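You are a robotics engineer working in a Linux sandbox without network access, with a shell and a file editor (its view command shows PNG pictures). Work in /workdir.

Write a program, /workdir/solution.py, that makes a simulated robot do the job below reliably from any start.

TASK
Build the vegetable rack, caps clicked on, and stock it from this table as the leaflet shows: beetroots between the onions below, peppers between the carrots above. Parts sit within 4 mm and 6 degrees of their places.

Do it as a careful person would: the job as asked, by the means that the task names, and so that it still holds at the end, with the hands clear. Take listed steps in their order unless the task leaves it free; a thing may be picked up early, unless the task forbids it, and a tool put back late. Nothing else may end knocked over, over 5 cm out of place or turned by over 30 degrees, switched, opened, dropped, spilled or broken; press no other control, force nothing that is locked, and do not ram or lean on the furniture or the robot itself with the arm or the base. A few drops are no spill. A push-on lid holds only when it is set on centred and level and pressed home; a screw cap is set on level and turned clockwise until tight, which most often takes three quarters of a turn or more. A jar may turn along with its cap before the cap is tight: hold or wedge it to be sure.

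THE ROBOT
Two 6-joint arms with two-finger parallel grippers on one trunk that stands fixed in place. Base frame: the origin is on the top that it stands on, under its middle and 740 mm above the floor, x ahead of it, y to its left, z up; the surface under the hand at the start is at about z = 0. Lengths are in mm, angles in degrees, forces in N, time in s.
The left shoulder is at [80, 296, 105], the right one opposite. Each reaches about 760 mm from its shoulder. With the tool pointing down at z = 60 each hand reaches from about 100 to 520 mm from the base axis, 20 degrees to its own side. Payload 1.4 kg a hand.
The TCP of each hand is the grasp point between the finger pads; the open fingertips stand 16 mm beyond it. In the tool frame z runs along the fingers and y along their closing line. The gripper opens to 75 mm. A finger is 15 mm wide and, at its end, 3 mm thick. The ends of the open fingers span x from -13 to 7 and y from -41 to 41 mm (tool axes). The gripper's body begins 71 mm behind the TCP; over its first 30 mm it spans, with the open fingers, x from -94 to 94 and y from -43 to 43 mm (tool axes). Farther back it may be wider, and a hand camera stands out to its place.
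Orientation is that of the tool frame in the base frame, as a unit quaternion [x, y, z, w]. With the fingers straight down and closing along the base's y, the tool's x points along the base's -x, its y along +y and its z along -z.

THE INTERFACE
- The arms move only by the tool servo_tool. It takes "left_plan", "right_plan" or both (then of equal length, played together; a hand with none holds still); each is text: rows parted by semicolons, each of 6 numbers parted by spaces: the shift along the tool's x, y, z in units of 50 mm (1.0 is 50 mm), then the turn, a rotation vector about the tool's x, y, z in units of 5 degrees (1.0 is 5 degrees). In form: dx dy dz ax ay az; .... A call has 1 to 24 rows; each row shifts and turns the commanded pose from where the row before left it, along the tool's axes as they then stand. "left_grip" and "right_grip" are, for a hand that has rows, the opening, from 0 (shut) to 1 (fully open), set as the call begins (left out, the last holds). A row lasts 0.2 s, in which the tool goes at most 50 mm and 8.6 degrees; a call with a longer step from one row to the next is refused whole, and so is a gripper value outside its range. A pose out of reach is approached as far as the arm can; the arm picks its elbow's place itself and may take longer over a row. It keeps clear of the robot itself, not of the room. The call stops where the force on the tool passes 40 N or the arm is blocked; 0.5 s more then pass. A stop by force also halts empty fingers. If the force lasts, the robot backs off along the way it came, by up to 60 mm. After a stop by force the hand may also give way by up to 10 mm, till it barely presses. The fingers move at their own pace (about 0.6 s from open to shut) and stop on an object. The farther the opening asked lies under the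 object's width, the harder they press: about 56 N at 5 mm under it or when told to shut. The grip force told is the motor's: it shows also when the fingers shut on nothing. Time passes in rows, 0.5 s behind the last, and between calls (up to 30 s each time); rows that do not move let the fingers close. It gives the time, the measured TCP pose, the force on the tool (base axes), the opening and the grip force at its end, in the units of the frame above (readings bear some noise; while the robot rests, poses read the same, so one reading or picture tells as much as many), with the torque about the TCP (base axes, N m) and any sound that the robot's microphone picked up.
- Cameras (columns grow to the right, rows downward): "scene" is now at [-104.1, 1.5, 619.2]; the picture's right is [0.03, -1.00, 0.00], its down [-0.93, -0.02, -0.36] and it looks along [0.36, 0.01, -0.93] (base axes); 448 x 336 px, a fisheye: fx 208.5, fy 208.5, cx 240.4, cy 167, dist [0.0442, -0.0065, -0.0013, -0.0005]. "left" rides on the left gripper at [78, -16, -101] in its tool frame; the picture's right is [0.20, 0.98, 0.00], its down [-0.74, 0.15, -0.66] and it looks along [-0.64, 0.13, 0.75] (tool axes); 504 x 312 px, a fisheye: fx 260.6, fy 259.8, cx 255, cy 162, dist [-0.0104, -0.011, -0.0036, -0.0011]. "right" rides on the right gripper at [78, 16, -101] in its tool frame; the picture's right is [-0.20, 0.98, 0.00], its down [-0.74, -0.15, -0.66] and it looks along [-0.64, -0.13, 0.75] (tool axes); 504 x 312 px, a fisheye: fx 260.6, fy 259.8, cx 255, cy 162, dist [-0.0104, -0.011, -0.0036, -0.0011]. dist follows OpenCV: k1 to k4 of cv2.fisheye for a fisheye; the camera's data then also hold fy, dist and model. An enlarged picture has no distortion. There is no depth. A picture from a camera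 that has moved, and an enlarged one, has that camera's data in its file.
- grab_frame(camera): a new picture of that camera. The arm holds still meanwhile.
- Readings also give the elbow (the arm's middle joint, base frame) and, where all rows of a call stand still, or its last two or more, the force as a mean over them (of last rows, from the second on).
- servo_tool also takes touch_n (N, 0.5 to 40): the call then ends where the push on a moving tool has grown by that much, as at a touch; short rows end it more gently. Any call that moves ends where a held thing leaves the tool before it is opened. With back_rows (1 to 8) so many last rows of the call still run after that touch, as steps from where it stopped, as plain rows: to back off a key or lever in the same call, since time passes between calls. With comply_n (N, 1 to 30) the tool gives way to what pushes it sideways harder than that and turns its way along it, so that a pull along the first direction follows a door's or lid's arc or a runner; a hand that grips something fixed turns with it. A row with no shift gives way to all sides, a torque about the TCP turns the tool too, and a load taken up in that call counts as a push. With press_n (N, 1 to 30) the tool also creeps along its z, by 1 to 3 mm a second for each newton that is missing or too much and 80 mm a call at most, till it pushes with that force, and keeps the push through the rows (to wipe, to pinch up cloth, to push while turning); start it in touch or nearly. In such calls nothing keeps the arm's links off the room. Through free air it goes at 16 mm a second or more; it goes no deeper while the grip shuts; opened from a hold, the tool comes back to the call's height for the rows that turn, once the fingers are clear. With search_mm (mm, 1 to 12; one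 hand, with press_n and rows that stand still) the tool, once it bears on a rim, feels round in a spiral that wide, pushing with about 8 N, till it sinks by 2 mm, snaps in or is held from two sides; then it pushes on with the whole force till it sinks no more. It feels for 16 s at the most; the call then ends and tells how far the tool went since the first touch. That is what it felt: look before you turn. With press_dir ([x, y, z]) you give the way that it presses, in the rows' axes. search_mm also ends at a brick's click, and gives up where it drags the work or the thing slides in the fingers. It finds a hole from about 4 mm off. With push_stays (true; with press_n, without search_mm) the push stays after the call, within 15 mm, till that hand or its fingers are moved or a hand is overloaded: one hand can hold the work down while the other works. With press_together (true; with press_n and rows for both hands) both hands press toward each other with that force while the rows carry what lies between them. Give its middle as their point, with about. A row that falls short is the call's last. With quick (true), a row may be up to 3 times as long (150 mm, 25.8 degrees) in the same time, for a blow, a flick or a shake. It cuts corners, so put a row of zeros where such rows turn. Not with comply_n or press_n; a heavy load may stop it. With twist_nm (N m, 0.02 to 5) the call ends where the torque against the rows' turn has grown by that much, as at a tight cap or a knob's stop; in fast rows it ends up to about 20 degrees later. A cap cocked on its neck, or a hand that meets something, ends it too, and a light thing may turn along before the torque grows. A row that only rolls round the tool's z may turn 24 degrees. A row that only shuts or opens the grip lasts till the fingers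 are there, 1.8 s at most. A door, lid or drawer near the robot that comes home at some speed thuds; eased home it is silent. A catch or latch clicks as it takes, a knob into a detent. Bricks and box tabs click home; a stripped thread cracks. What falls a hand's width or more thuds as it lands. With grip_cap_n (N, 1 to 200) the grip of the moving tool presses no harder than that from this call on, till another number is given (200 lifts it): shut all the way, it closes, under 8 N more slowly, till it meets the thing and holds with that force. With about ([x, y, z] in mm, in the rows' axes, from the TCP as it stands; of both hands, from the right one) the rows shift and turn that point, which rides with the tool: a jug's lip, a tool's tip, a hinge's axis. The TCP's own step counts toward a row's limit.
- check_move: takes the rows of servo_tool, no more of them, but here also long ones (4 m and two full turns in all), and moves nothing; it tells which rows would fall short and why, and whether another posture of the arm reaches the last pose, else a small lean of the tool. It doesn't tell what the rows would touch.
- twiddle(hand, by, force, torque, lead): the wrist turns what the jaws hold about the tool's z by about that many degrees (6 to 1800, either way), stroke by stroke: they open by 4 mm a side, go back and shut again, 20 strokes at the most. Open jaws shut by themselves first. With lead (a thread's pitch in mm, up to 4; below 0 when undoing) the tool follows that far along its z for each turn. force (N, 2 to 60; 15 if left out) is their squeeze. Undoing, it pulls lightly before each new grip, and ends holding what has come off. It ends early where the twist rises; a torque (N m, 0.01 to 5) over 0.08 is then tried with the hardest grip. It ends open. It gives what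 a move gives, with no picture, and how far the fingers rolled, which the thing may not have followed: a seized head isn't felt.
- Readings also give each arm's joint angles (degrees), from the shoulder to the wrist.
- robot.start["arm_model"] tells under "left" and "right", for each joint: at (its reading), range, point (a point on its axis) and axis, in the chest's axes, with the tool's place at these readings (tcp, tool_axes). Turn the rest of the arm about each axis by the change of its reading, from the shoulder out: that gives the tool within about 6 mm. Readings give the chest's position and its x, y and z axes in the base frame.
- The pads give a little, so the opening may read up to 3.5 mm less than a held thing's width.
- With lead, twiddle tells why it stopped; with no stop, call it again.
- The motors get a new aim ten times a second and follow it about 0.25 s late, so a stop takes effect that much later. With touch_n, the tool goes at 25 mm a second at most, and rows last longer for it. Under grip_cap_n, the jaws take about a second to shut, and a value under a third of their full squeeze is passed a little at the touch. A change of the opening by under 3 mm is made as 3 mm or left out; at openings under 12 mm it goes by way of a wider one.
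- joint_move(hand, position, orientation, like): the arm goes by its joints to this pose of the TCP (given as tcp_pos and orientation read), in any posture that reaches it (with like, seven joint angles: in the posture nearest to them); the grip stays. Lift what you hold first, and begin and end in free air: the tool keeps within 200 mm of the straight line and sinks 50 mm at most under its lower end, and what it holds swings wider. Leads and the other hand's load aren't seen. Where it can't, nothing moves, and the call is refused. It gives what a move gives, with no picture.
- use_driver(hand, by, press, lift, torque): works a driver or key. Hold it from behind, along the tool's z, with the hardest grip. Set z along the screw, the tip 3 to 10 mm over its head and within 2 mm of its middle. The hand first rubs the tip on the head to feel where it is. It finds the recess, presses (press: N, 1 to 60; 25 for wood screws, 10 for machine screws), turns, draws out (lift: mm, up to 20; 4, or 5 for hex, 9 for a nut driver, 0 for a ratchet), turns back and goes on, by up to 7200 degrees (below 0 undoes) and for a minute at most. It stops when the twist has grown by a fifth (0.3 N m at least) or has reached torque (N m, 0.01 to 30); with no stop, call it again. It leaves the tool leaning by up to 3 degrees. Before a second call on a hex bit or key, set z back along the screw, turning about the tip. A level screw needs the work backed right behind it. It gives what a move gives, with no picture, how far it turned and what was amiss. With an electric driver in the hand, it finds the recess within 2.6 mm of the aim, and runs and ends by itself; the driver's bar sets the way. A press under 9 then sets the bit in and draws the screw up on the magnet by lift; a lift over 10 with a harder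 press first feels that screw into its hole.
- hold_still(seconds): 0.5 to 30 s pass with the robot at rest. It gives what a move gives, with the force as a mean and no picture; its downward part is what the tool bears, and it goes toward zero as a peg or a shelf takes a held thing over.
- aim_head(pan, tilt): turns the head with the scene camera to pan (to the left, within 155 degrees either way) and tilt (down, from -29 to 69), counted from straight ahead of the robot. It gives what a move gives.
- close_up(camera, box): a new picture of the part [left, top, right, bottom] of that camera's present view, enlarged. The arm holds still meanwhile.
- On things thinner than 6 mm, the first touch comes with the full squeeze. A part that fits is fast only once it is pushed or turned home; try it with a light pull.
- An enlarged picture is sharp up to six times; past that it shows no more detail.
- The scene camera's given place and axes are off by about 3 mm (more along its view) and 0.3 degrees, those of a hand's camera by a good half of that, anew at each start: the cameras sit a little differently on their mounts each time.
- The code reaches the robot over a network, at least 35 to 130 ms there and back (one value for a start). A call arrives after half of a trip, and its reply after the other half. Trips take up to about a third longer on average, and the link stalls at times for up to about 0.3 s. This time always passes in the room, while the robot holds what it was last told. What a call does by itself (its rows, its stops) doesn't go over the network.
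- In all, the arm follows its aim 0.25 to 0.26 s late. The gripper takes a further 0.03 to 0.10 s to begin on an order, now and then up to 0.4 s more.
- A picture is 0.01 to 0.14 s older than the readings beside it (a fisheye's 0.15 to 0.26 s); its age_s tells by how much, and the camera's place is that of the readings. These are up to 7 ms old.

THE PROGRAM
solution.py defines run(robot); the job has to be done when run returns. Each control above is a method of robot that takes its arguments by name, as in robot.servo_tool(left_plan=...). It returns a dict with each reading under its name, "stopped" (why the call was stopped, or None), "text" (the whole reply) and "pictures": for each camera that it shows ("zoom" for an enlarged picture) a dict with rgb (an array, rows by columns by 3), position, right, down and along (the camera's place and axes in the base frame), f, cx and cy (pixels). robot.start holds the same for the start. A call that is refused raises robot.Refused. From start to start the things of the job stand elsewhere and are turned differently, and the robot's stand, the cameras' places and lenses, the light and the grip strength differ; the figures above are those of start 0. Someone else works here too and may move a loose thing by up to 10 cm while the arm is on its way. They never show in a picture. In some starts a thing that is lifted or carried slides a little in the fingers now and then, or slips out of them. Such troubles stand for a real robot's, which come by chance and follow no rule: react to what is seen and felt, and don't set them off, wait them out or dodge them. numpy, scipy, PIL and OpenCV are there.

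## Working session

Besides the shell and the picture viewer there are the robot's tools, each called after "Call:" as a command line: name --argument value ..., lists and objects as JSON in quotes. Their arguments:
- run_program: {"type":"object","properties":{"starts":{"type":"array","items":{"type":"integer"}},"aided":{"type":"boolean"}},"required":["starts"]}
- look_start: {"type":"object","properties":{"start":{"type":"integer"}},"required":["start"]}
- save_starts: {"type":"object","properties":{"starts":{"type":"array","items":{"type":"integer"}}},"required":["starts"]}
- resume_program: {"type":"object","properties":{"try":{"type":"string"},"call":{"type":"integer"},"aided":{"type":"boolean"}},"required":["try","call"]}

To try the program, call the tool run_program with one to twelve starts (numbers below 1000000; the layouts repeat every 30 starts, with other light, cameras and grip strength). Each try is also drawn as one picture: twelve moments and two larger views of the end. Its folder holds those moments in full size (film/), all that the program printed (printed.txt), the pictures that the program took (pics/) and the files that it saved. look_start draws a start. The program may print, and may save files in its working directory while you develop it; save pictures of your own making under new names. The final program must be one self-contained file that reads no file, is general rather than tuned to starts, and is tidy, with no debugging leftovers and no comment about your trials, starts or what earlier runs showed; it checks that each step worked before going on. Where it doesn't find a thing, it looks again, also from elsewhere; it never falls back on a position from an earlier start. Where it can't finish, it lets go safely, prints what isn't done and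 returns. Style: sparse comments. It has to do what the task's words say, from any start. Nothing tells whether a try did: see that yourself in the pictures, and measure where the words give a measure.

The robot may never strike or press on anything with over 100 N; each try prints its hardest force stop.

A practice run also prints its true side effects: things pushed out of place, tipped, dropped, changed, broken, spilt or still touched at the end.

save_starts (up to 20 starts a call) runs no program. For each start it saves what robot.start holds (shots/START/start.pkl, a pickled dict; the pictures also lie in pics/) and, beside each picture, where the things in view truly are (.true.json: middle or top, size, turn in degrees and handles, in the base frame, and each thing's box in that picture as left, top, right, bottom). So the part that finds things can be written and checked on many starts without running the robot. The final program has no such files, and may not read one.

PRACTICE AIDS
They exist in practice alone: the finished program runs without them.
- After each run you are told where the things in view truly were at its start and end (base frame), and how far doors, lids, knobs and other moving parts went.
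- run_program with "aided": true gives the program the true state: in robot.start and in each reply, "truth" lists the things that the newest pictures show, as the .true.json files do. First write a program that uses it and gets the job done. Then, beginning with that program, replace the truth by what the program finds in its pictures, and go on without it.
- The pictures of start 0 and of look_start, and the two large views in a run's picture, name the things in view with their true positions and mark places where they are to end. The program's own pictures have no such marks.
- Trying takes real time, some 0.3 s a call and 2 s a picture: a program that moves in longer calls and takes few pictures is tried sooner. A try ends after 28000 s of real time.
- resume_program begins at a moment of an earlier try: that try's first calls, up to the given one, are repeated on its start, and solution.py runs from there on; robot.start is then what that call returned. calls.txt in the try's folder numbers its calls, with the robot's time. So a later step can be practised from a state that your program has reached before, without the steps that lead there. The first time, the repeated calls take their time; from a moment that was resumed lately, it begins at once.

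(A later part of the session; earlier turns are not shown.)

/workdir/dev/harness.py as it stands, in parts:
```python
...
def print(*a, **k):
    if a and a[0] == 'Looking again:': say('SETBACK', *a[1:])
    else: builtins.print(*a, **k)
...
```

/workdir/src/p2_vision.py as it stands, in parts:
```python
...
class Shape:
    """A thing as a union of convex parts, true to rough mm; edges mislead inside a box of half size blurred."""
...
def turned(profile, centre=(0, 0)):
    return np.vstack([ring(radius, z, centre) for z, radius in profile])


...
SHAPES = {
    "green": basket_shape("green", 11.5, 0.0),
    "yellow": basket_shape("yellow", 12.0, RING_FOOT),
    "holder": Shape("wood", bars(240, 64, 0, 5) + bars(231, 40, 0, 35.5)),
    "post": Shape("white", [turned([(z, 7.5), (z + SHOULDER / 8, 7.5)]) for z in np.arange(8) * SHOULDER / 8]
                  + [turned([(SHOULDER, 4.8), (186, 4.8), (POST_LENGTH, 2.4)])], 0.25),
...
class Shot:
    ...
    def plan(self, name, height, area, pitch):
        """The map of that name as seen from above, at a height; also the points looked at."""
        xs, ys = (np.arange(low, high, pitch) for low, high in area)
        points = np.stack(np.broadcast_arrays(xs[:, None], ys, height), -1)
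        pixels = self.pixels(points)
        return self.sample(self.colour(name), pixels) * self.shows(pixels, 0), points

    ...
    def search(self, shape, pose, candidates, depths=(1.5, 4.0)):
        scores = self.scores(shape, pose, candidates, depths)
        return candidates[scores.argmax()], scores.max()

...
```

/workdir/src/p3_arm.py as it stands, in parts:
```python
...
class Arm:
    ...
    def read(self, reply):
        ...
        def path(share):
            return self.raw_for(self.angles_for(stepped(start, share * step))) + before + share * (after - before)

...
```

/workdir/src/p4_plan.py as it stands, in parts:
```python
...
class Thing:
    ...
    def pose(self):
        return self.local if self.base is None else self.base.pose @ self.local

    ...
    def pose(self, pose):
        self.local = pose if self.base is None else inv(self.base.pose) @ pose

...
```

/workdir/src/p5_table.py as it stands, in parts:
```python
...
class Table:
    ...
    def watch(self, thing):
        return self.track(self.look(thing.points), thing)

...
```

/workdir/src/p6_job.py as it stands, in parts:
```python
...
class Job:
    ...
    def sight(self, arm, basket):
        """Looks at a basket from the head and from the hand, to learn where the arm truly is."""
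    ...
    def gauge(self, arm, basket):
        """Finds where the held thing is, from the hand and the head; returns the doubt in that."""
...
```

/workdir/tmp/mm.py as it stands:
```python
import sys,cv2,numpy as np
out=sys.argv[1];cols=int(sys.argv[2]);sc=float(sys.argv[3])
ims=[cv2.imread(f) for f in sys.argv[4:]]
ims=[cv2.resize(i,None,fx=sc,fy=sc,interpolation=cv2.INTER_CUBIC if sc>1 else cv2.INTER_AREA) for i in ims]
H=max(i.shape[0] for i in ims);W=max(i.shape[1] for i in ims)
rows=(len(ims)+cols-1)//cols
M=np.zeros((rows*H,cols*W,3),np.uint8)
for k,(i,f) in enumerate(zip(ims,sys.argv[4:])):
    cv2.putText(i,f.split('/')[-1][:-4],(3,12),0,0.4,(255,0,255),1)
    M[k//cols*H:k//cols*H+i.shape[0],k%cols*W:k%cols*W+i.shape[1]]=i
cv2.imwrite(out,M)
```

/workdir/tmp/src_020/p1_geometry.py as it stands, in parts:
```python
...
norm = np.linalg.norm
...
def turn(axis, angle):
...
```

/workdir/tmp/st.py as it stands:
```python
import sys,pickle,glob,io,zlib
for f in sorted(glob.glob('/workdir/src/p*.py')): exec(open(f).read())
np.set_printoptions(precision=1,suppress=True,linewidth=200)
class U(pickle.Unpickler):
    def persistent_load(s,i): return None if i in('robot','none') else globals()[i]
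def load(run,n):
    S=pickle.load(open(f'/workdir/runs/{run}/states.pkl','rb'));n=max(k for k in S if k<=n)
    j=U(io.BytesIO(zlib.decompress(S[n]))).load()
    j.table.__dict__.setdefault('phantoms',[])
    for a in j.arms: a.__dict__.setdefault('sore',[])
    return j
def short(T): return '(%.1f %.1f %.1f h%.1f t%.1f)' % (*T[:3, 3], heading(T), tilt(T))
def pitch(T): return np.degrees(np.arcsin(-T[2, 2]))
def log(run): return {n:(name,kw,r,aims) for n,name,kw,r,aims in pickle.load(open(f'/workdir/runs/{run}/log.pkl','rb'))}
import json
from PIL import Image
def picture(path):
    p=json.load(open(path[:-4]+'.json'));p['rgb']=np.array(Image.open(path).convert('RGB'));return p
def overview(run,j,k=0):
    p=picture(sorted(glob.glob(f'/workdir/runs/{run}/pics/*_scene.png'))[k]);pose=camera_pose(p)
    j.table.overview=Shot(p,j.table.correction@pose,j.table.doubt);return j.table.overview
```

```bash
cd /workdir && cat > tmp/replay.py <<'E'
exec(open('/workdir/tmp/st.py').read())
import re,os,collections
num=lambda s:np.array([float(x) for x in re.findall(r'-?\d+\.?\d*',s)])
class Fake:
    def __init__(s,run,n):
        calls=[int(l.split()[0]) for l in open(f'/workdir/runs/{run}/calls.txt') if 'grab_frame' in l or 'close_up' in l]
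        pics=sorted((p for p in glob.glob(f'/workdir/runs/{run}/pics/*.png') if not os.path.basename(p).startswith('000')),key=lambda p:int(os.path.basename(p).split('_')[0]))
        s.map=dict(zip(calls,pics));s.n=n
    def grab_frame(s,camera,box=None):
        s.n+=1;p=picture(s.map[s.n]);return {'pictures':{camera:p,'zoom':p}}
    close_up=grab_frame
def attach(run,j,n):
    r=Fake(run,n);overview(run,j,1);j.robot=j.table.robot=r
    for a in j.arms:a.robot=r
    return r
def gauges(pat,kinds):
    for f in sorted(glob.glob('/workdir/runs/%s/log.txt'%pat)):
        run=f.split('/')[-2];LG=None
        for l in open(f):
            if 'TAKE' in l: kind=l.split()[4]
            m=re.search(r'^\[(\d+) .*gauge \((.*?)\) grip moved (\[.*?\]) TRUE \((\[.*?\]), array\((\[.*?\])\), (.*?), (\d+)\) \(array\((\[.*?\])\)',l)
            if m and kind in kinds and np.abs(num(m[5])).max()<15:
                LG=LG or log(run);n=int(m[1]);j=load(run,n)
                if not j.plan.slot.base: continue
                arm=j.plan.arm;arm.read(LG[n-4][2]);attach(run,j,n-4)
                yield run,n,j,arm,num(m[4])-num(m[8]),float(m[6]),int(m[7])
def surveys(pat,kinds):
    for f in sorted(glob.glob('/workdir/runs/%s/log.txt'%pat)):
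        run=f.split('/')[-2];fits=[];seen=set()
        for l in open(f):
            if 'RECOVER' in l: fits=[]
            m=re.search(r'^\[(\d+) .*fit (\w+) cam448 m[\d.]+ \((.*?)\)',l)
            if m: fits.append((int(m[1]),m[2],num(m[3])[:3]))
            m=re.search(r'^\[(\d+) .*?\]    (onion|beetroot|carrot|pepper) \((.*?)\) [\d.]+ placed (\[.*?\]) misfit [\d.]+ TRUE \(array\((\[.*?\])\), (.*?),',l)
            if m and m[2] in kinds and np.abs(num(m[5])).max()<15 and (m[2],m[5]) not in seen:
                c=[x for x in fits if x[1]==m[2] and norm(x[2]-num(m[3])[:3])<0.2]
                if not c: continue
                seen.add((m[2],m[5]));j=load(run,int(m[1]));attach(run,j,c[0][0]-1)
                t=min((t for t in j.table.things if t.kind==m[2]),key=lambda t:norm(t.place-c[0][2]))
                if t.base: yield run,c[0][0],j,t,num(m[5]),float(m[6])
E
cat > tmp/pp.py <<'E'
exec(open('/workdir/tmp/replay.py').read())
P0=[(-36, 11.6), (-34, 16), (-26, 20.7), (-14, 25), (0, 26.7), (10, 25),(17, 20.6), (19.5, 15.3)]
V={'old':P0,
 'long':[(-38.5, 11.6), (-36.5, 16), (-27.5, 20.7), (-14, 25), (0, 26.7), (10, 25),(17, 20.6), (19.5, 15.3)],
 'up':[(-38.5, 11.6), (-36.5, 16), (-28, 20.7), (-16, 25), (-2, 26.7), (8, 25),(15, 20.6), (17.5, 15.3)],
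}
V={k:V[k] for k in sys.argv[1:]}
for name,p in V.items():
    SHAPES['pepper']=Shape('pepper',[turned(p)],0.8);G=[];S=[]
    for run,n,j,arm,true,yaw,t in gauges('024*',['pepper']):
        b=j.plan.slot.base;j.sight(arm,b);j.gauge(arm,b);e=true-(arm.pose@arm.grip)[:3,3]
        d=arm.pose[:3,2];R=turn('z',-np.degrees(np.arctan2(d[1],d[0])))[:3,:3];G.append(R@e)
    for run,n,j,t,true,yaw in surveys('024*',['pepper']):
        j.table.watch(t);S.append(np.r_[t.base.pose[:3,:3]@(true-t.local[:3,3]),yaw])
    G=np.array(G);S=np.array(S);np.set_printoptions(precision=2)
    print(name,'gauge',len(G),G.mean(0),G.std(0),'survey',len(S),S.mean(0)[:2],S.std(0)[:2],flush=True)
E
(OMP_NUM_THREADS=1 python3 tmp/pp.py old up & OMP_NUM_THREADS=1 python3 tmp/pp.py long; wait)
```

```text
old gauge 37 [ 1.19 -0.73  1.92] [1.15 0.64 0.88] survey 39 [-0.14 -0.51] [0.79 0.62]
long gauge 37 [ 1.08 -0.49  1.1 ] [1.04 0.55 0.83] survey 39 [-0.31 -0.32] [0.77 0.61]
up gauge 37 [ 0.85 -0.54  0.6 ] [1.08 0.58 0.85] survey 39 [-1.59  0.14] [0.81 0.93]
```

```bash
cd /workdir && for s in 81 68 86 70; do awk '/TAKE .*pepper/{p=1} p&&/TAKE|recheck|gauge|fingers|PLACED/{print} /PLACED/{p=0}' runs/024_start$s/log.txt | sed -E 's/array//g; s/ +/ /g; s/grip moved \[[^]]*\]//; s/cost.*pitch/p/' | cut -c1-150 | head -16; done
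```

```text
[857 1256s] TAKE right pepper (264.8 -500.3 42.0 h0.0 t0.0) -> (264.7 -193.5 169.0 h22.0 t0.1) slot p 70 70 [-43 -2 125 38 89 -3] [ 27 -15 106 70 91 5
[861 1273s] recheck pepper (266.7 -500.5 42.0 h-0.0 t0.0) ([274.0, -501.0, 42.0], ([ 7.3, -0.5, -0. ]), 19.0, 3)
[868 1284s] fingers 0 -> 47.6 20.3
[878 1301s] gauge (264.8 -194.9 220.7 h21.5 t2.3)  TRUE ([272.0, -197.0, 223.0], ([ 7.2, -2.1, 2.3]), 80.0, 3) (([ 7.1, -1.6, -1.5]),)
[886 1312s] fingers 58.1 -> 58.6 0.1
[888 1315s] recheck pepper (267.4 -191.5 169.5 h0.0 t0.0) ([275.0, -195.0, 168.0], ([ 7.6, -3.5, -1.5]), 81.0, 3)
[888 1315s] PLACED pepper (267.4 -191.5 169.5 h0.0 t0.0) local [ 1.8 -3.1 0.1] misfit 0.89 TRUE (([-0.1, -3.5, 0. ]), 81.0, 3)
[888 1315s] TAKE right pepper (135.3 -640.9 42.0 h0.0 t0.0) -> (267.5 -281.3 169.5 h2.0 t0.2) slot p 60 60 [-75 2 123 25 93 4] [ 6 -29 117 63 92 4]
[892 1324s] recheck pepper (132.4 -644.9 42.0 h-0.0 t0.0) ([143.0, -649.0, 42.0], ([10.6, -4.1, -0. ]), -21.0, 3)
[899 1334s] fingers 0 -> 47.6 20.3
[907 1346s] gauge (272.4 -284.1 221.9 h1.0 t1.3)  TRUE ([280.0, -286.0, 224.0], ([ 7.6, -1.9, 2.1]), 60.0, 3) (([ 6. , -1.9, -1.1]),)
[917 1360s] fingers 58.1 -> 58.6 0.1
[919 1363s] recheck pepper (270.8 -280.1 169.1 h-0.0 t0.0) ([278.0, -282.0, 168.0], ([ 7.2, -1.9, -1.1]), 60.0, 3)
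[919 1363s] PLACED pepper (270.8 -280.1 169.1 h-0.0 t0.0) local [ 0.9 -2.4 -0.1] misfit 0.63 TRUE (([ 0.9, -2.5, 0. ]), 60.0, 3)
[932 1370s] TAKE right pepper (269.8 -192.4 168.9 h-0.0 t0.1) -> (266.3 -192.9 168.9 h22.0 t0.3) slot p 60 60 [ 25 -24 114 60 87 -4] [ 28 -24 114 60 9
[935 1380s] recheck pepper (269.0 -190.1 168.9 h-0.0 t0.2) ([275.0, -194.0, 168.0], ([ 6. , -3.9, -0.9]), 81.0, 3)
[818 1267s] TAKE right pepper (232.9 -685.7 42.0 h0.0 t0.0) -> (259.6 -224.2 168.1 h18.1 t0.0) slot p 60 60 [-64 18 105 29 99 14] [ 22 -29 117 63 92 3
[821 1279s] recheck pepper (230.9 -684.8 42.0 h0.0 t0.0) ([235.0, -689.0, 42.0], ([ 4.1, -4.2, 0. ]), -4.0, 3)
[828 1290s] fingers 0 -> 46.7 18.1
[835 1302s] gauge (268.4 -228.2 217.2 h17.7 t2.5)  TRUE ([272.0, -230.0, 220.0], ([ 3.6, -1.8, 2.8]), 94.0, 3) (([ 2.3, -1.3, -0.1]),)
[843 1315s] fingers 57.2 -> 56.8 0.0
[845 1318s] recheck pepper (262.2 -222.5 168.1 h-0.0 t0.0) ([266.0, -224.0, 168.0], ([ 3.8, -1.5, -0.1]), 94.0, 3)
[845 1318s] PLACED pepper (262.2 -222.5 168.1 h-0.0 t0.0) local [ 1.3 -2.9 0.1] misfit 0.80 TRUE (([ 1. , -3.3, 0. ]), 94.0, 3)
[845 1318s] TAKE right pepper (314.6 -508.3 42.0 h0.0 t0.0) -> (271.8 -311.3 168.2 h-1.9 t0.3) slot p 60 60 [-42 -1 126 28 80 -19] [ -3 -30 118 63 90 
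[848 1328s] recheck pepper (312.7 -507.6 42.0 h0.0 t0.0) ([318.0, -509.0, 42.0], ([ 5.3, -1.4, 0. ]), 36.0, 3)
[853 1336s] fingers 0 -> 47.8 17.8
[861 1349s] gauge (277.5 -313.4 216.8 h-2.0 t2.0)  TRUE ([282.0, -316.0, 219.0], ([ 4.5, -2.6, 2.2]), 54.0, 3) (([ 2.4, -1.3, -0.1]),)
[871 1364s] fingers 58.3 -> 58.0 0.0
[873 1367s] recheck pepper (274.4 -311.7 168.0 h-0.0 t0.0) ([281.0, -314.0, 168.0], ([ 6.6, -2.3, -0. ]), 55.0, 3)
[873 1367s] PLACED pepper (274.4 -311.7 168.0 h-0.0 t0.0) local [-0.7 -1.6 -0. ] misfit 0.45 TRUE (([-2.2, -5.6, 0. ]), 55.0, 3)
[884 1375s] TAKE right pepper (263.4 -222.3 168.4 h0.0 t0.4) -> (260.7 -223.9 168.3 h18.1 t0.0) slot p 60 60 [ 21 -28 117 63 90 1] [ 22 -29 117 63 92 
[887 1384s] recheck pepper (263.6 -222.8 168.3 h0.0 t0.4) ([266.0, -224.0, 168.0], ([ 2.4, -1.2, -0.3]), 94.0, 3)
[768 1209s] TAKE right pepper (236.9 -514.3 42.0 h0.0 t0.0) -> (243.1 -219.6 167.7 h21.2 t0.3) slot p 60 60 [-53 -14 137 29 84 -11] [ 25 -33 119 65 92
[772 1226s] recheck pepper (236.5 -513.8 42.0 h0.0 t0.1) ([241.0, -516.0, 42.0], ([ 4.5, -2.2, 0. ]), 24.0, 3)
[777 1234s] fingers 0 -> 47.7 18.4
[786 1250s] gauge (248.8 -217.5 215.5 h20.8 t1.8)  TRUE ([254.0, -218.0, 218.0], ([ 5.2, -0.5, 2.5]), 85.0, 3) (([ 3.9, -0.4, 0.1]),)
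[794 1262s] fingers 58.2 -> 58.6 0.1
[796 1265s] recheck pepper (246.0 -217.3 167.9 h-0.0 t0.0) ([251.0, -219.0, 168.0], ([ 5. , -1.7, 0.1]), 85.0, 2)
[796 1265s] PLACED pepper (246.0 -217.3 167.9 h-0.0 t0.0) local [ 2.2 -3.1 0. ] misfit 0.95 TRUE (([ 0.9, -3.8, 0. ]), 85.0, 2)
[796 1265s] TAKE right pepper (119.3 -671.7 42.0 h0.0 t0.0) -> (245.1 -307.6 167.9 h1.3 t0.3) slot p 60 60 [-81 7 117 26 90 -2] [ -3 -36 120 67 88 -4]
[800 1275s] recheck pepper (118.9 -672.1 42.0 h-0.0 t0.0) ([124.0, -675.0, 42.0], ([ 5.1, -2.9, 0. ]), -16.0, 3)
[806 1284s] fingers 0 -> 47.7 19.4
[814 1296s] gauge (253.5 -310.0 216.4 h1.1 t2.0)  TRUE ([259.0, -311.0, 219.0], ([ 5.5, -1. , 2.6]), 66.0, 1) (([ 3.2, -0.3, 0. ]),)
[822 1308s] fingers 58.0 -> 57.5 0.0
[824 1311s] recheck pepper (250.7 -306.9 168.0 h-0.0 t0.0) ([255.0, -308.0, 168.0], ([ 4.3, -1.1, 0. ]), 66.0, 3)
[824 1311s] PLACED pepper (250.7 -306.9 168.0 h-0.0 t0.0) local [ 0.6 -5.1 -0.2] misfit 1.29 TRUE (([-0.1, -6.2, 0. ]), 66.0, 3)
[836 1319s] TAKE right pepper (247.8 -217.3 168.3 h-0.1 t0.1) -> (243.6 -219.6 168.3 h21.3 t0.2) slot p 60 60 [ 25 -32 118 65 92 5] [ 25 -33 119 65 92
[839 1330s] recheck pepper (247.5 -217.9 168.2 h-0.1 t0.1) ([252.0, -219.0, 168.0], ([ 4.5, -1.1, -0.2]), 85.0, 2)
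[733 1115s] TAKE right pepper (169.1 -737.5 42.0 h0.0 t0.0) -> (272.9 -296.4 169.0 h4.0 t0.1) slot p 60 60 [-75 23 97 31 88 -5] [ 1 -27 116 62 88 -3]
[736 1128s] recheck pepper (167.3 -734.4 42.0 h-0.0 t0.1) ([171.0, -733.0, 42.0], ([3.7, 1.4, 0. ]), -18.0, 3)
[741 1136s] fingers 0 -> 48.2 18.0
[750 1150s] gauge (277.7 -298.9 220.3 h3.6 t1.7)  TRUE ([282.0, -297.0, 222.0], ([4.3, 1.9, 1.7]), 56.0, 3) (([ 2.7, 3.1, -1.1]),)
[757 1160s] fingers 58.7 -> 58.3 0.0
[759 1164s] recheck pepper (275.1 -296.5 169.1 h0.0 t0.0) ([279.0, -294.0, 168.0], ([ 3.9, 2.5, -1.1]), 56.0, 3)
[759 1164s] PLACED pepper (275.1 -296.5 169.1 h0.0 t0.0) local [ 0.1 -2.2 0. ] misfit 0.56 TRUE (([-0.5, -2.5, 0. ]), 56.0, 3)
[759 1164s] TAKE right pepper (292.7 -582.1 42.0 h0.0 t0.0) -> (263.7 -383.9 169.1 h-16.0 t0.2) slot p 60 60 [-52 8 117 28 80 -19] [-22 -26 116 61 87 
[765 1175s] recheck pepper (292.7 -582.4 42.0 h0.0 t0.1) ([296.0, -580.0, 42.0], ([ 3.3, 2.4, -0. ]), 22.0, 3)
[770 1184s] fingers 0 -> 48.2 18.1
[780 1198s] gauge (266.4 -387.5 220.6 h-16.0 t2.2)  TRUE ([271.0, -386.0, 222.0], ([4.6, 1.5, 1.4]), 36.0, 2) (([ 2.6, 3.3, -0.9]),)
[790 1213s] fingers 58.7 -> 58.2 0.0
[792 1216s] recheck pepper (264.4 -382.1 168.9 h0.0 t0.1) ([271.0, -381.0, 168.0], ([ 6.6, 1.1, -0.9]), 36.0, 3)
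[792 1216s] PLACED pepper (264.4 -382.1 168.9 h0.0 t0.1) local [ 1.9 0.5 -0. ] misfit 0.49 TRUE (([ 0. , -2.6, 0. ]), 36.0, 3)
[803 1223s] TAKE right pepper (269.1 -383.7 168.8 h0.1 t0.1) -> (265.5 -384.1 168.8 h-15.9 t0.1) slot p 60 60 [-20 -25 115 61 90 0] [-21 -26 116 61 88
[806 1234s] recheck pepper (265.7 -382.6 168.7 h0.1 t0.1) ([271.0, -381.0, 168.0], ([ 5.3, 1.6, -0.7]), 36.0, 3)
```

```bash
cd /workdir && python3 - <<'E'
import re,glob,numpy as np
np.set_printoptions(precision=1,suppress=True,linewidth=200)
num=lambda s:np.array([float(x) for x in re.findall(r'-?\d+\.?\d*',s)])
for f in sorted(glob.glob('runs/02[134]*/log.txt')):
    for l in open(f):
        if 'TAKE' in l: kind=l.split()[4]
        m=re.search(r'^\[(\d+) .*gauge \((.*?)\) grip moved (\[.*?\]) TRUE (.*)',l)
        if m:
            g=num(m[3])
            if np.linalg.norm(g[:3])>4.5 or np.linalg.norm(g[3:])>5: print(f[5:-8],m[1],kind,g,m[4].replace('array','')[:110])
E
```

```text
021_start0 127 carrot [ 0.2 -5.9 -2.7  4.1  0.3 -2.1] ([335.0, -151.0, 66.0], ([-3.9,  5.1,  2.4]), -95.0, 9) (([-0.8,  0.8,  0.1]),)
021_start0 165 post [ 4.   2.  -2.2  0.4 -0.3  0.1] ([253.0, -187.0, 177.0], ([-1.8,  2. ,  1.2]), 155.0, 1) (([-0.9,  0.8,  0.2]),)
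021_start0 200 post [-2.8  5.7 -6.9  0.6 -0.  -0.4] ([250.0, -185.0, 179.0], ([ 4. , -1.7,  6.4]), 155.0, 1) (([-0.9,  0.8,  0.2]),)
021_start0 221 post [ 3.9  2.2 -1.5  0.4 -0.5  0.1] ([255.0, -187.0, 178.0], ([-2. ,  2.3,  1.8]), 156.0, 1) (([-0.9,  0.8,  0.2]),)
021_start0 253 post [ 2.7 -0.  -3.9  0.3 -0.4  0.1] ([252.0, -189.0, 187.0], ([-4. ,  2.7,  3.6]), 156.0, 2) (([-0.9,  0.8,  0.2]),)
021_start0 292 post [-2.8  3.  -4.9  0.6 -0.  -0.4] ([245.0, -187.0, 172.0], ([1.6, 0.1, 4. ]), 155.0, 1) (([-0.9,  0.8,  0.2]),)
021_start0 319 post [ 3.6  2.  -2.4  0.4 -0.5  0.1] ([245.0, -191.0, 166.0], ([-2.1,  1.5,  1.2]), 156.0, 0) (([-0.9,  0.8,  0.3]),)
021_start18 130 post [ 0.7 -0.1  4.9 -0.7 -0.4  0.1] ([91.0, 167.0, 163.0], ([-2. , -1.2, -2.8]), 117.0, 0) (([-2.3, -2. , -0.1]),)
021_start18 136 post [ 0.1 -0.4  5.2 -0.6 -0.2  0.2] ([92.0, 168.0, 159.0], ([-2.2, -1.1, -2.8]), 117.0, 0) (([-2.3, -2. , -0.1]),)
021_start18 224 post [ 3.5  2.9 -0.9  0.3 -0.9  0.2] ([267.0, -41.0, 177.0], ([-5. , -0.5,  2.9]), 158.0, 2) (([-2.3, -2. , -0.2]),)
021_start2 264 carrot [ 0.7 -0.3 -4.6  3.5  0.2 -0.8] ([151.0, -29.0, 60.0], ([-9.1,  3.9,  2.7]), -90.0, 9) (([-5.1,  2. , -0.1]),)
021_start2 453 yellow [ 3.6 -1.5 -3.7 -0.5 -0.2  0. ] ([258.0, -341.0, 199.0], ([-4.8,  2. , -0. ]), 93.0, 0) (([-5.2,  2. , -0.1]),)
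021_start2 459 yellow [ 3.2 -2.1 -4.1 -0.5 -0.2 -0.1] ([251.0, -344.0, 195.0], ([-4.8,  1.4, -0. ]), 93.0, 0) (([-5.2,  2. , -0.1]),)
021_start2 464 yellow [ 3.3 -2.  -4.  -0.5 -0.1 -0.2] ([251.0, -343.0, 158.0], ([-5. ,  1.7, -0.3]), 93.0, 0) (([-5.2,  2. , -0.1]),)
021_start2 608 cap [-0.  -0.4 -3.6 -1.1  6.1  0.1] None (([-5.5,  1.8,  0.4]),)
021_start2 619 cap [-0.4  0.4 -3.5 -1.3  5.9  0.3] None (([-5.5,  1.8,  0.4]),)
021_start23 292 post [-1.6 -1.7  6.2  0.2  0.5 -0.6] ([90.0, -68.0, 161.0], ([ 3.5,  1.1, -5.5]), 147.0, 0) (([ 3.8,  0.6, -0.2]),)
021_start23 374 post [-4.8  1.1 -3.   0.1  0.  -0.2] ([344.0, -41.0, 165.0], ([6.4, 0.1, 5.7]), -153.0, 0) (([ 3.6,  0.6, -0.2]),)
021_start23 384 post [-4.6  2.5 -1.8  0.1 -0.  -0.1] ([342.0, -37.0, 164.0], ([8.2, 0.6, 4.4]), -153.0, 0) (([ 3.6,  0.6, -0.2]),)
021_start23 419 post [ 1.4 -0.2  4.3 -0.1 -0.6 -0.3] ([330.0, 59.0, 162.0], ([ 2.9,  0.8, -1.3]), -153.0, 0) (([ 3.7,  0.6, -0.3]),)
021_start23 468 yellow [-4.8  0.5 -2.3 -0.7  0.1  0.2] ([208.0, -2.0, 202.0], ([ 2.5,  0.9, -0.1]), 7.0, 0) (([ 3.8,  0.8, -0.3]),)
021_start23 471 yellow [-4.5  0.2 -2.1 -0.7  0.1  0.2] ([211.0, -5.0, 194.0], ([ 2.2,  1.2, -0.2]), 6.0, 0) (([ 3.8,  0.8, -0.3]),)
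021_start23 720 carrot [-4.6  0.  -0.4  0.1  0.2 -1.9] ([220.0, -28.0, 192.0], ([12.1,  3.7, -0.7]), -173.0, 8) (([ 3.1,  1.2, -1.3]),)
021_start25 589 carrot [ 3.9  1.3  0.9  1.4 -5.  -1. ] ([229.0, -78.0, 194.0], ([-3. , -1.6, -0.6]), 11.0, 8) (([-1.6,  2.8, -0.5]),)
021_start25 710 pepper [ 3.1 -4.6 -1.  -2.4 -1.3 -0.1] ([261.0, -23.0, 217.0], ([0.1, 1.5, 2.1]), 135.0, 2) (([-1.4,  2.2, -0.7]),)
021_start4 93 post [-1.5 -0.1  5.9 -0.3 -0.1 -0. ] ([202.0, -450.0, 174.0], ([ 5.3,  1.3, -2.8]), 171.0, 0) (([ 5.2,  2. , -0.1]),)
021_start4 98 post [-1.9 -0.6  6.1 -0.5 -0.3 -0.2] ([203.0, -451.0, 159.0], ([ 4.6,  1.7, -2.6]), 171.0, 0) (([ 5.2,  2. , -0.1]),)
021_start5 221 post [-2.3  1.   3.9 -0.2 -0.1 -0.1] ([271.0, 169.0, 162.0], ([ 1.8, -2. , -1.8]), -174.0, 0) (([ 3.1, -1.9, -0.1]),)
021_start9 120 post [ 3.8  3.1  1.9  0.  -0.5  0.4] ([301.0, -134.0, 181.0], ([-1.5, -1. ,  0.6]), 178.0, 2) (([ 0.7, -1.9, -0.2]),)
021_start9 224 post [ 1.4  0.5 -6.1 -0.  -0.2 -0.3] ([265.0, 111.0, 160.0], ([-0.4, -2. ,  6.2]), -153.0, 0) (([ 0.8, -1.9, -0.3]),)
023_start30 345 post [ 4.4  3.1  2.4 -0.8 -0.9  0.5] ([335.0, -202.0, 175.0], ([-1.4, -0.7,  1.1]), 159.0, 0) (([ 0.7, -1.8, -0.5]),)
023_start30 379 post [ 2.3  2.7  3.2 -1.1 -0.8  0.3] ([336.0, -209.0, 180.0], ([-0.8, -1.3,  0.3]), 168.0, 1) (([ 0.7, -1.8, -0.5]),)
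023_start30 413 post [ 3.6  3.2  1.9 -0.9 -0.3  0.3] ([337.0, -208.0, 170.0], ([-1.5, -1.4,  0.7]), 149.0, 0) (([ 0.8, -1.7, -0.5]),)
023_start30 420 post [ 2.6  3.8  2.5 -0.4  0.2  0.4] ([333.0, -212.0, 157.0], ([-1.1, -0.6,  1.2]), 149.0, 1) (([ 0.8, -1.7, -0.5]),)
023_start30 427 post [ 2.1  3.5  2.7 -0.3  0.2  0.4] ([332.0, -212.0, 165.0], ([-1.1, -0.5,  0.5]), 149.0, 0) (([ 0.8, -1.7, -0.5]),)
023_start30 487 post [ 3.7 -4.4 -3.3 -1.4 -2.   0.5] ([231.0, -210.0, 183.0], ([-1.8,  0.4,  7.6]), -161.0, 2) (([ 0.7, -1.7, -0.6]),)
023_start30 494 post [ 3.9 -3.6 -3.  -1.2 -1.7  0.4] ([232.0, -207.0, 172.0], ([-1.5, -0.2,  6.1]), -162.0, 2) (([ 0.7, -1.7, -0.6]),)
023_start30 504 post [ 6.2 -3.1 -3.9 -1.4 -2.   0.7] ([234.0, -208.0, 177.0], ([-1.9,  0.2,  6.8]), -161.0, 1) (([ 0.3, -2. , -0.6]),)
023_start30 522 post [ 4.9 -2.6 -3.3 -0.9 -1.4  0.6] ([236.0, -209.0, 166.0], ([-1.4,  0.1,  5.4]), -161.0, 0) (([ 0.3, -2. , -0.6]),)
023_start30 534 post [ 5.5 -2.9 -3.7 -1.2 -1.8  0.7] ([234.0, -208.0, 175.0], ([-1.6,  0.4,  6.1]), -160.0, 1) (([ 0.7, -1.7, -0.6]),)
023_start30 539 post [ 2.4 -3.2 -2.8 -1.1 -1.6  0.4] ([227.0, -206.0, 167.0], ([-1.4, -0.2,  4.8]), -162.0, 2) (([ 0.7, -1.7, -0.6]),)
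023_start30 543 post [-4.9  1.7 -3.5  0.  -0.1 -0.3] ([230.0, -206.0, 167.0], ([ 3.6, -3.9,  5.9]), -161.0, 2) (([ 0.7, -1.7, -0.6]),)
023_start30 548 post [-4.1  1.6 -1.6  0.1  0.  -0.3] ([236.0, -208.0, 169.0], ([ 3.6, -3.1,  4.5]), -160.0, 0) (([ 0.7, -1.7, -0.6]),)
023_start30 578 post [ 4.2 -0.6  2.7  0.2 -0.3  0.1] ([347.0, 38.0, 177.0], ([-0.2, -2.4, -0.6]), -142.0, 1) (([ 0.4, -1.9, -0.6]),)
023_start30 585 post [ 4.1 -0.2  2.2  0.3 -0.4  0.1] ([343.0, 40.0, 159.0], ([-0.8, -2.4, -0.5]), -143.0, 1) (([ 0.4, -1.9, -0.6]),)
023_start30 590 post [ 4.1 -0.4  2.1  0.2 -0.4  0.1] ([344.0, 40.0, 163.0], ([-0.4, -1.4,  0.4]), -143.0, 0) (([ 0.4, -1.9, -0.6]),)
023_start30 718 yellow [-3.6  2.5 -2.   0.9  3.8 -0.2] ([288.0, -83.0, 196.0], ([ 1.2, -1.5, -1.2]), 87.0, 5) (([ 0.7, -1.8, -0.7]),)
023_start30 725 yellow [-3.8  2.3 -2.1  1.   3.8 -0. ] ([289.0, -85.0, 192.0], ([ 1.5, -1.4, -1.3]), 87.0, 0) (([ 0.7, -1.8, -0.7]),)
023_start30 733 yellow [-5.   1.7 -2.3  1.   3.8 -0.3] ([289.0, -87.0, 159.0], ([ 0.8, -1.7, -1.2]), 87.0, 0) (([ 0.7, -1.8, -0.7]),)
023_start32 250 carrot [ 2.8  2.8  2.8  0.2 -0.   0.3] ([225.0, -684.0, 68.0], ([-2.8,  3.3, -3.9]), 1.0, 9) (([-1.6,  3.7, -0. ]),)
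023_start32 369 post [-2.7  0.2 -5.8 -0.2  0.2  0.1] ([193.0, -221.0, 162.0], ([0. , 1.3, 7.8]), -117.0, 0) (([-1.6,  3.6, -0. ]),)
023_start32 671 cap [ 2.4  0.5 -2.7 -4.5  4.9 -0.5] ([294.0, -214.0, 200.0], ([ 90.1,   6.2, -25.8]), -127.0, 0) (([-2.3,  4. , -0.4]),)
023_start32 682 cap [ 2.   0.2 -2.6 -4.7  4.6 -0.4] ([294.0, -214.0, 200.0], ([ 95.4,   7.1, -12.1]), -127.0, 0) (([-2.3,  4. , -0.4]),)
023_start34 362 post [-4.4  1.5 -4.8  0.2  0.6  0.1] ([343.0, -214.0, 172.0], ([-1.6,  0. ,  7.2]), -109.0, 0) (([-4.1,  0.8,  0.1]),)
023_start34 374 post [-4.   1.2 -4.9  0.   0.5  0.2] ([344.0, -216.0, 168.0], ([-1.7, -0.3,  7.1]), -109.0, 0) (([-4.1,  0.8,  0.2]),)
023_start34 379 post [-2.9 -0.1 -4.2 -0.1  0.3  0.1] ([342.0, -217.0, 169.0], ([-2.3, -0.8,  5.9]), -109.0, 1) (([-4.1,  0.8,  0.2]),)
023_start34 384 post [-3.9  0.2 -5.1 -0.1  0.4  0. ] ([341.0, -215.0, 168.0], ([-1.7, -0.6,  7.4]), -109.0, 0) (([-4.1,  0.8,  0.2]),)
023_start34 396 post [-3.8  1.2 -5.1 -0.   0.4  0.2] ([345.0, -215.0, 168.0], ([-1.6, -0.2,  7.6]), -108.0, 0) (([-4. ,  0.8,  0.2]),)
023_start34 403 post [-4.  -0.3 -6.4 -0.1  0.5 -0.1] ([339.0, -217.0, 168.0], ([-1.3, -0.3,  8. ]), -109.0, 0) (([-4. ,  0.8,  0.2]),)
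023_start34 407 post [-3.1  0.6 -4.6 -0.1  0.4  0.2] ([339.0, -214.0, 170.0], ([-2. ,  0.1,  6.4]), -108.0, 0) (([-4. ,  0.8,  0.2]),)
023_start34 468 post [-2.3  2.3  3.6  0.  -0.6  0.1] ([303.0, -466.0, 171.0], ([-3.6, -0.1, -1.4]), -178.0, 0) (([-4.1,  0.8,  0.2]),)
023_start34 938 pepper [-1.1  0.5 -1.8  1.1  4.9  0. ] ([267.0, -379.0, 216.0], ([-2.8, -0.7,  1.4]), 56.0, 2) (([-4. ,  0.6, -0.1]),)
023_start34 973 pepper [-1.4 -0.  -1.8  1.3  5.  -0.2] ([269.0, -381.0, 214.0], ([-3.3, -0.9,  1.6]), 57.0, 2) (([-4. ,  0.6, -0.1]),)
023_start39 875 pepper [ 0.1  0.2 -1.3 -3.4  3.7  0.1] ([241.0, -63.0, 213.0], ([-2.4, -0.8,  0.7]), 58.0, 3) (([-2.6,  1.7, -0.2]),)
023_start45 303 carrot [ 0.6  2.5 -2.7  6.3 -0.1  0.5] ([346.0, -626.0, 69.0], ([ 2.6, -1.4, -0.2]), -88.0, 10) (([0.8, 0.1, 0. ]),)
023_start45 467 post [ 0.3 -2.5 -4.3 -0.9 -1.   0.2] ([158.0, -188.0, 162.0], ([-0.1,  0.2,  3.6]), -128.0, 1) (([ 0.9, -0. ,  0.1]),)
023_start45 474 post [ 0.2 -2.9 -4.6 -1.2 -1.4 -0.1] ([161.0, -182.0, 166.0], ([-0.2,  0.3,  4.8]), -128.0, 2) (([ 0.9, -0. ,  0.1]),)
023_start45 797 carrot [ 0.4 -2.6 -8.   5.5  1.6  1.5] ([222.0, -298.0, 190.0], ([-3.5,  0.3,  6.2]), -80.0, 9) (([ 0.4,  0.3, -0.4]),)
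023_start48 318 post [-0.4  5.5  4.4 -0.1 -0.9  0.1] ([92.0, 172.0, 176.0], ([ 2.7, -1.4, -0.7]), 128.0, 1) (([ 2.5, -1.7, -0. ]),)
023_start48 321 post [-0.1  6.5  0.   0.4 -0.7 -0.1] ([92.0, 168.0, 159.0], ([ 2.2, -2. ,  2.1]), 127.0, 0) (([ 2.5, -1.7, -0. ]),)
023_start48 326 post [-0.6  5.9  1.9 -0.2 -0.8 -0.1] ([91.0, 167.0, 165.0], ([ 2.6, -2.2,  1.6]), 127.0, 1) (([ 2.5, -1.7, -0. ]),)
023_start48 432 post [ 0.8  3.9  2.8  0.2 -0.4  0.1] ([264.0, -41.0, 176.0], ([ 1.6, -1.8,  1.1]), 149.0, 1) (([ 2.5, -1.7, -0. ]),)
023_start51 404 post [-2.   3.5 -2.5  0.6 -0.   0.3] ([327.0, -362.0, 164.0], ([-1.6, -4.3,  6.1]), -168.0, 1) (([-3. , -2.9, -0.2]),)
023_start51 530 post [-2.1  3.4 -3.1 -0.2  0.3  0.1] ([217.0, -111.0, 161.0], ([-1.3, -3.8,  5.6]), -139.0, 1) (([-3. , -2.9, -0.1]),)
023_start51 808 carrot [ 0.6 -5.5  0.6 -2.7 -0.4 -1.2] ([324.0, -242.0, 194.0], ([-3.5, -2.2, -1. ]), 91.0, 9) (([-3.4, -3.3, -0.3]),)
024_start63 414 post [ 5.2  0.3 -0.2 -0.4 -0.5  0.3] ([248.0, -175.0, 181.0], ([-2.9,  3.2,  3.1]), 161.0, 2) (([-0.4,  2.2, -0.2]),)
024_start63 425 post [-2.7  2.4 -4.1 -0.1 -0.  -0.4] ([241.0, -179.0, 165.0], ([1.7, 0.5, 6.4]), 160.0, 0) (([-0.4,  2.2, -0.2]),)
024_start63 432 post [-2.3  1.5 -4.  -0.2 -0.1 -0.3] ([246.0, -182.0, 170.0], ([1.3, 1.5, 6.3]), 161.0, 1) (([-0.4,  2.2, -0.2]),)
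024_start63 850 carrot [ 0.7  3.4 -3.1  1.2  0.8  0.4] ([237.0, -51.0, 179.0], ([ 0.1, -3.8,  3.5]), 101.0, 9) (([-0.7,  2.2,  0. ]),)
024_start64 268 post [-1.1  6.1 -2.   0.6  0.2  0.4] ([209.0, -448.0, 177.0], ([ 1.9, -4.2,  3.7]), 132.0, 1) (([ 0.8, -1.4, -0.3]),)
024_start64 303 post [-4.2  2.3 -2.7  0.4  0.3  0.3] ([336.0, -210.0, 172.0], ([ 0.8, -2.2,  4.7]), -147.0, 1) (([ 0.8, -1.4, -0.3]),)
024_start64 306 post [-4.5  2.6 -2.9  0.4  0.2  0.4] ([340.0, -215.0, 166.0], ([ 1.5, -1.6,  4.8]), -149.0, 0) (([ 0.8, -1.4, -0.3]),)
024_start64 333 post [-3.4 -1.8  2.5  0.1  0.   0. ] ([240.0, -199.0, 176.0], ([-0.7, -1.7,  0. ]), -128.0, 1) (([ 0.7, -1.4, -0.3]),)
024_start64 340 post [-2.9 -2.5  2.5  0.1  0.  -0.1] ([240.0, -200.0, 162.0], ([-1.5, -1.7, -0.4]), -129.0, 0) (([ 0.7, -1.4, -0.3]),)
024_start67 375 post [-3.8  1.8 -2.7 -0.1  0.1 -0.3] ([289.0, -88.0, 161.0], ([ 2.4, -0.9,  4. ]), -176.0, 0) (([-0.5, -0.8, -0.2]),)
024_start68 353 post [-6.5  4.8 -2.4  1.2  0.   0.1] ([335.0, -387.0, 163.0], ([ 5.6, -4.6,  3.4]), -162.0, 0) (([ 3.5, -1.5, -0.2]),)
024_start68 362 post [-7.2  5.7 -5.4  1.3  0.4  0.1] ([335.0, -387.0, 164.0], ([ 5.8, -4.6,  6.4]), -162.0, 0) (([ 3.5, -1.5, -0.2]),)
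024_start68 405 post [ 4.1 -2.3 -2.  -0.7 -0.5  0.3] ([304.0, -135.0, 176.0], ([ 1.4, -1.4,  3.1]), -122.0, 1) (([ 3.5, -1.5, -0.2]),)
024_start70 290 post [-10.3   5.3   4.4   2.4   3.8   0.1] ([210.0, -457.0, 174.0], ([ 4.2,  4.4, -1.5]), 174.0, 0) (([ 2.5,  3.6, -0.2]),)
024_start70 293 post [-3.8  2.7  4.5  0.3  0.6  0.1] ([212.0, -457.0, 161.0], ([ 2.7,  3.5, -2.6]), 174.0, 4) (([ 2.5,  3.6, -0.2]),)
024_start72 717 carrot [ 2.   6.2 -3.5  2.4 -0.4  0.2] ([232.0, 50.0, 189.0], ([-3.1, -9.2,  4. ]), 77.0, 10) (([-0.4, -2.4,  0. ]),)
024_start75 414 post [-2.7 -0.4 -6.2  0.2 -0.  -0.4] ([275.0, -138.0, 161.0], ([3.1, 0.8, 6.3]), -139.0, 0) (([ 2.6,  2.2, -0.1]),)
024_start75 421 post [-2.2  0.5 -5.5  0.3  0.1 -0.3] ([280.0, -137.0, 168.0], ([3.1, 0.4, 5.3]), -138.0, 0) (([ 2.6,  2.2, -0.1]),)
024_start86 295 post [-1.1  1.7 -4.7  0.4  0.1 -0. ] ([200.0, -390.0, 163.0], ([ 4.6, -0.5,  6.4]), 172.0, 0) (([ 4.4, -0.2,  0.1]),)
024_start86 302 post [-1.7  1.6 -4.3  0.4  0.1 -0. ] ([202.0, -392.0, 169.0], ([ 4.8, -1. ,  6.3]), 171.0, 0) (([ 4.4, -0.2,  0.1]),)
```

```bash
cd /workdir && for s in 81 75 70 64 63 67 71 68 86 72; do echo -n "$s: "; awk '/TAKE/{k=$5} /LOWERED/{printf "%s%s ",substr(k,1,1),substr($4,1,1)}' runs/024_start$s/log.txt; echo; done; awk '/\[27[0-9] .*TAKE/||/\[26[0-9] .*TAKE/{p=1} p{print} /PLACED/{if(p)exit}' runs/024_start70/log.txt | sed -E 's/array//g; s/ +/ /g' | grep -vE "fit green|SNAP" | cut -c1-200
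```

```text
81: pT pT pT pT yT cT cT cT cT 
75: pT pT pT pT yT cT cT cT cT 
70: pT pT pT pT yT cT cT cT cT 
64: pT pT pT pT yT cT cT cT cT 
63: pT pT pT pT yT cT cT cF cT cT 
67: pT pT pT pT yT cT cT cT cT 
71: pT pT pT pT yT cT cT cT cF cT 
68: pT pF pT pF pT pT yT cT cT cT cT 
86: pT pT pT pT yT cT cT cT cT 
72: pT pT pT pT yT cT cT cT cT 
[274 418s] TAKE right post (265.4 62.8 6.0 h2.3 t0.0) -> (208.1 -461.5 12.2 h-25.8 t0.0) slot cost 0.1 0.1 pitch 65 65 [ 58 21 77 59 83 -13] [-48 -23 118 62 82 -20]
[274 418s] route right 2 0.1s gaps [133.8 75. 23.1]
[278 440s] fit post cam504 m0.91 (266.8 65.4 3.3 h2.3 t0.1) moved [ 1.4 2.6 -2.7 -0. -0.1 0. ] sd [1.6 1.9 1.4 0.3 0.2 0. ]
[278 440s] recheck post (266.8 65.4 3.3 h2.3 t0.1) ([268.0, 65.0, 101.0], ([ 1.3, -0.4, 2.7]), -88.0, 0)
[279 442s] slide z162 err [ 0.1 -1.4 3.3 0.1 0.1 -0.1] F [0.5 0.4 2.3] open 42.4
[280 444s] slide z141 err [-1.8 -0.3 3.3 0.1 0.2 0.1] F [-0.1 -1.2 2.1] open 42.4
[281 445s] settle err [ 0.5 -0.8 1.6 -0.1 0.1 -0.1] F [0.6 0.2 2.2]
[283 448s] fingers 0 -> 13.4 49.9
[284 450s] slide z188 err [ 0.1 0.3 3.4 0.3 -0.1 0.1] F [-3.4 -5.2 -3.6] open 13.4 part [0.3 1.1 3.4]
[284 450s] route right 2 0.1s gaps [ 14.8 116.4 11.5]
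[288 459s] learn right 13 miss [ 3. 0.7 2.5 -0. 0.6 -0.1] tcp moved [ 0.2 -0. 0.1] left [ 2.8 0.7 2.4 -0. 0.6 -0.1]
[289 459s] fit post cam504 m0.97 (206.7 -460.4 79.9 h-25.8 t0.7) moved [-3.4 2.2 3.6 0.5 0.6 -0. ] sd [1.8 1.3 0.7 0.7 1. 1. ]
[290 459s] fit post cam448 m0.60 (199.8 -457.3 80.7 h-25.7 t4.3) moved [-7.2 2.9 0.7 1.9 3.3 0.1] sd [0.9 0.9 0.9 0.4 0.5 1. ]
[290 459s] gauge (199.8 -457.3 80.7 h-25.7 t4.3) grip moved [-10.3 5.3 4.4 2.4 3.8 0.1] TRUE ([210.0, -457.0, 174.0], ([ 4.2, 4.4, -1.5]), 174.0, 0) (([ 2.5, 3.6, -0.2]),)
[291 462s] settle err [ 0.2 -0.2 1. 0.1 -0. -0.2] F [2.9 0. 1.5] part [0.3 0.1 1. ]
[292 462s] fit post cam504 m0.97 (212.5 -462.4 68.0 h-26.0 t3.2) moved [-6.2 4.5 3.3 0.9 1. 0.1] sd [1.3 0.9 0.6 0.5 0.8 1. ]
[293 462s] fit post cam448 m1.00 (214.9 -463.5 68.8 h-25.9 t3.9) moved [ 1.9 -1.4 0.8 -0.4 -0.5 0. ] sd [0.6 0.6 0.7 0.3 0.2 1. ]
[293 462s] gauge (214.9 -463.5 68.8 h-25.9 t3.9) grip moved [-3.8 2.7 4.5 0.3 0.6 0.1] TRUE ([212.0, -457.0, 161.0], ([ 2.7, 3.5, -2.6]), 174.0, 4) (([ 2.5, 3.6, -0.2]),)
[298 469s] settle err [-0.2 0.1 -0.3 0. 0.2 -0.1] F [ 0.4 -0.2 -0.9] part [-0.7 0.2 -0.3]
[299 469s] fit post cam504 m1.00 (207.7 -461.7 64.3 h-26.1 t0.2) moved [-3.1 2. 2.2 0.4 0.5 -0. ] sd [1.4 1. 0.7 0.6 0.9 1. ]
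[300 469s] fit post cam448 m0.53 (213.2 -461.8 63.6 h-25.9 t0.6) moved [ 5.1 0.1 -0.9 -0.2 -0.6 0.2] sd [0.7 0.8 0.8 0.4 0.4 1. ]
[300 469s] gauge (213.2 -461.8 63.6 h-25.9 t0.6) grip moved [ 2.5 1.6 1.7 0.1 -0.1 0.1] TRUE ([210.0, -458.0, 159.0], ([-2.3, 3.6, 0.4]), 173.0, 0) (([ 2.5, 3.6, -0.2]),)
[301 471s] settle err [0.4 0.1 0.4 0.1 0.1 0.1] F [ 1.3 1.9 -2.4] part [0.1 0.4 0.4]
[302 471s] fit post cam504 m1.00 (204.5 -461.8 67.8 h-25.9 t0.4) moved [-1. 0.9 1.9 0.1 0.1 -0. ] sd [1.2 0.9 0.6 0.5 0.8 1. ]
[303 471s] fit post cam448 m0.88 (202.8 -461.7 68.2 h-25.8 t0.3) moved [-2.3 -0.1 0.3 -0.1 0. -0. ] sd [0.6 0.7 0.7 0.3 0.3 1. ]
[303 471s] gauge (202.8 -461.7 68.2 h-25.8 t0.3) grip moved [-2.4 0.1 2.5 -0.1 0.1 0. ] TRUE ([206.0, -456.0, 163.0], ([ 2.7, 5.6, -0.2]), 174.0, 0) (([ 2.5, 3.6, -0.2]),)
[304 472s] settle err [ 0. -0.1 0.8 0. -0.2 -0.2] F [-1.2 -1.2 1.8] part [ 0.4 -0. 0.8]
[304 472s] from [ 0.4 -0. 55.8 0. -0.2 -0.2]
[305 475s] slide z191 err [ 0.3 -1.8 0.7 -0.3 -0.2 -0. ] F [ 0.9 -1.9 1.8] open 13.4 part [ 0.7 -2.6 0.7]
[306 476s] slide z183 err [ 0.2 -0.8 0.8 -0.5 -0.3 0. ] F [ 0.5 -1.9 2.2] open 13.4 part [ 1. -2. 0.8]
[307 479s] slide z171 err [ 0.8 -1.3 -0.2 -0.3 -0.2 0.2] F [ 1.2 -2.1 2.2] open 13.4 part [ 1.3 -2. -0.2]
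[308 481s] slide z157 err [ 1. -0.8 1.6 -0.4 -0.2 0.1] F [-0.4 -2.1 2.5] open 13.4 part [ 1.6 -1.7 1.6]
[308 481s] LOWERED True [ 1.6 -1.7 9.6 -0.4 -0.2 0.1]
[310 483s] fingers 29.9 -> 29.5 0.0
[311 486s] slide z218 err [-1. -1. -0.3 -0. 0.3 -0.3] F [ 0.2 1.5 -3.3] open 29.5
[312 486s] fit post cam448 m0.85 (208.6 -461.7 12.8 h84.2 t0.9) moved [ 0.7 -0.3 0.5 0.6 0.6 0. ] sd [0.8 1.1 1.3 0.5 0.4 1. ]
[312 486s] PLACED post (208.0 -461.4 12.2 h84.2 t0.0) local [0. 0. 0.] misfit 0.00 TRUE (([-0.3, -1. , 0. ]), 174.0, 0)
```

```bash
cd /workdir && python3 tmp/mm.py tmp/m.png 4 0.55 runs/024_start70/f{290,300,303}_post.jpg runs/024_start68/f{353,362}_post.jpg runs/024_start63/f{414,425}_post.jpg runs/024_start64/f268_post.jpg
```

```text
(no output)
```

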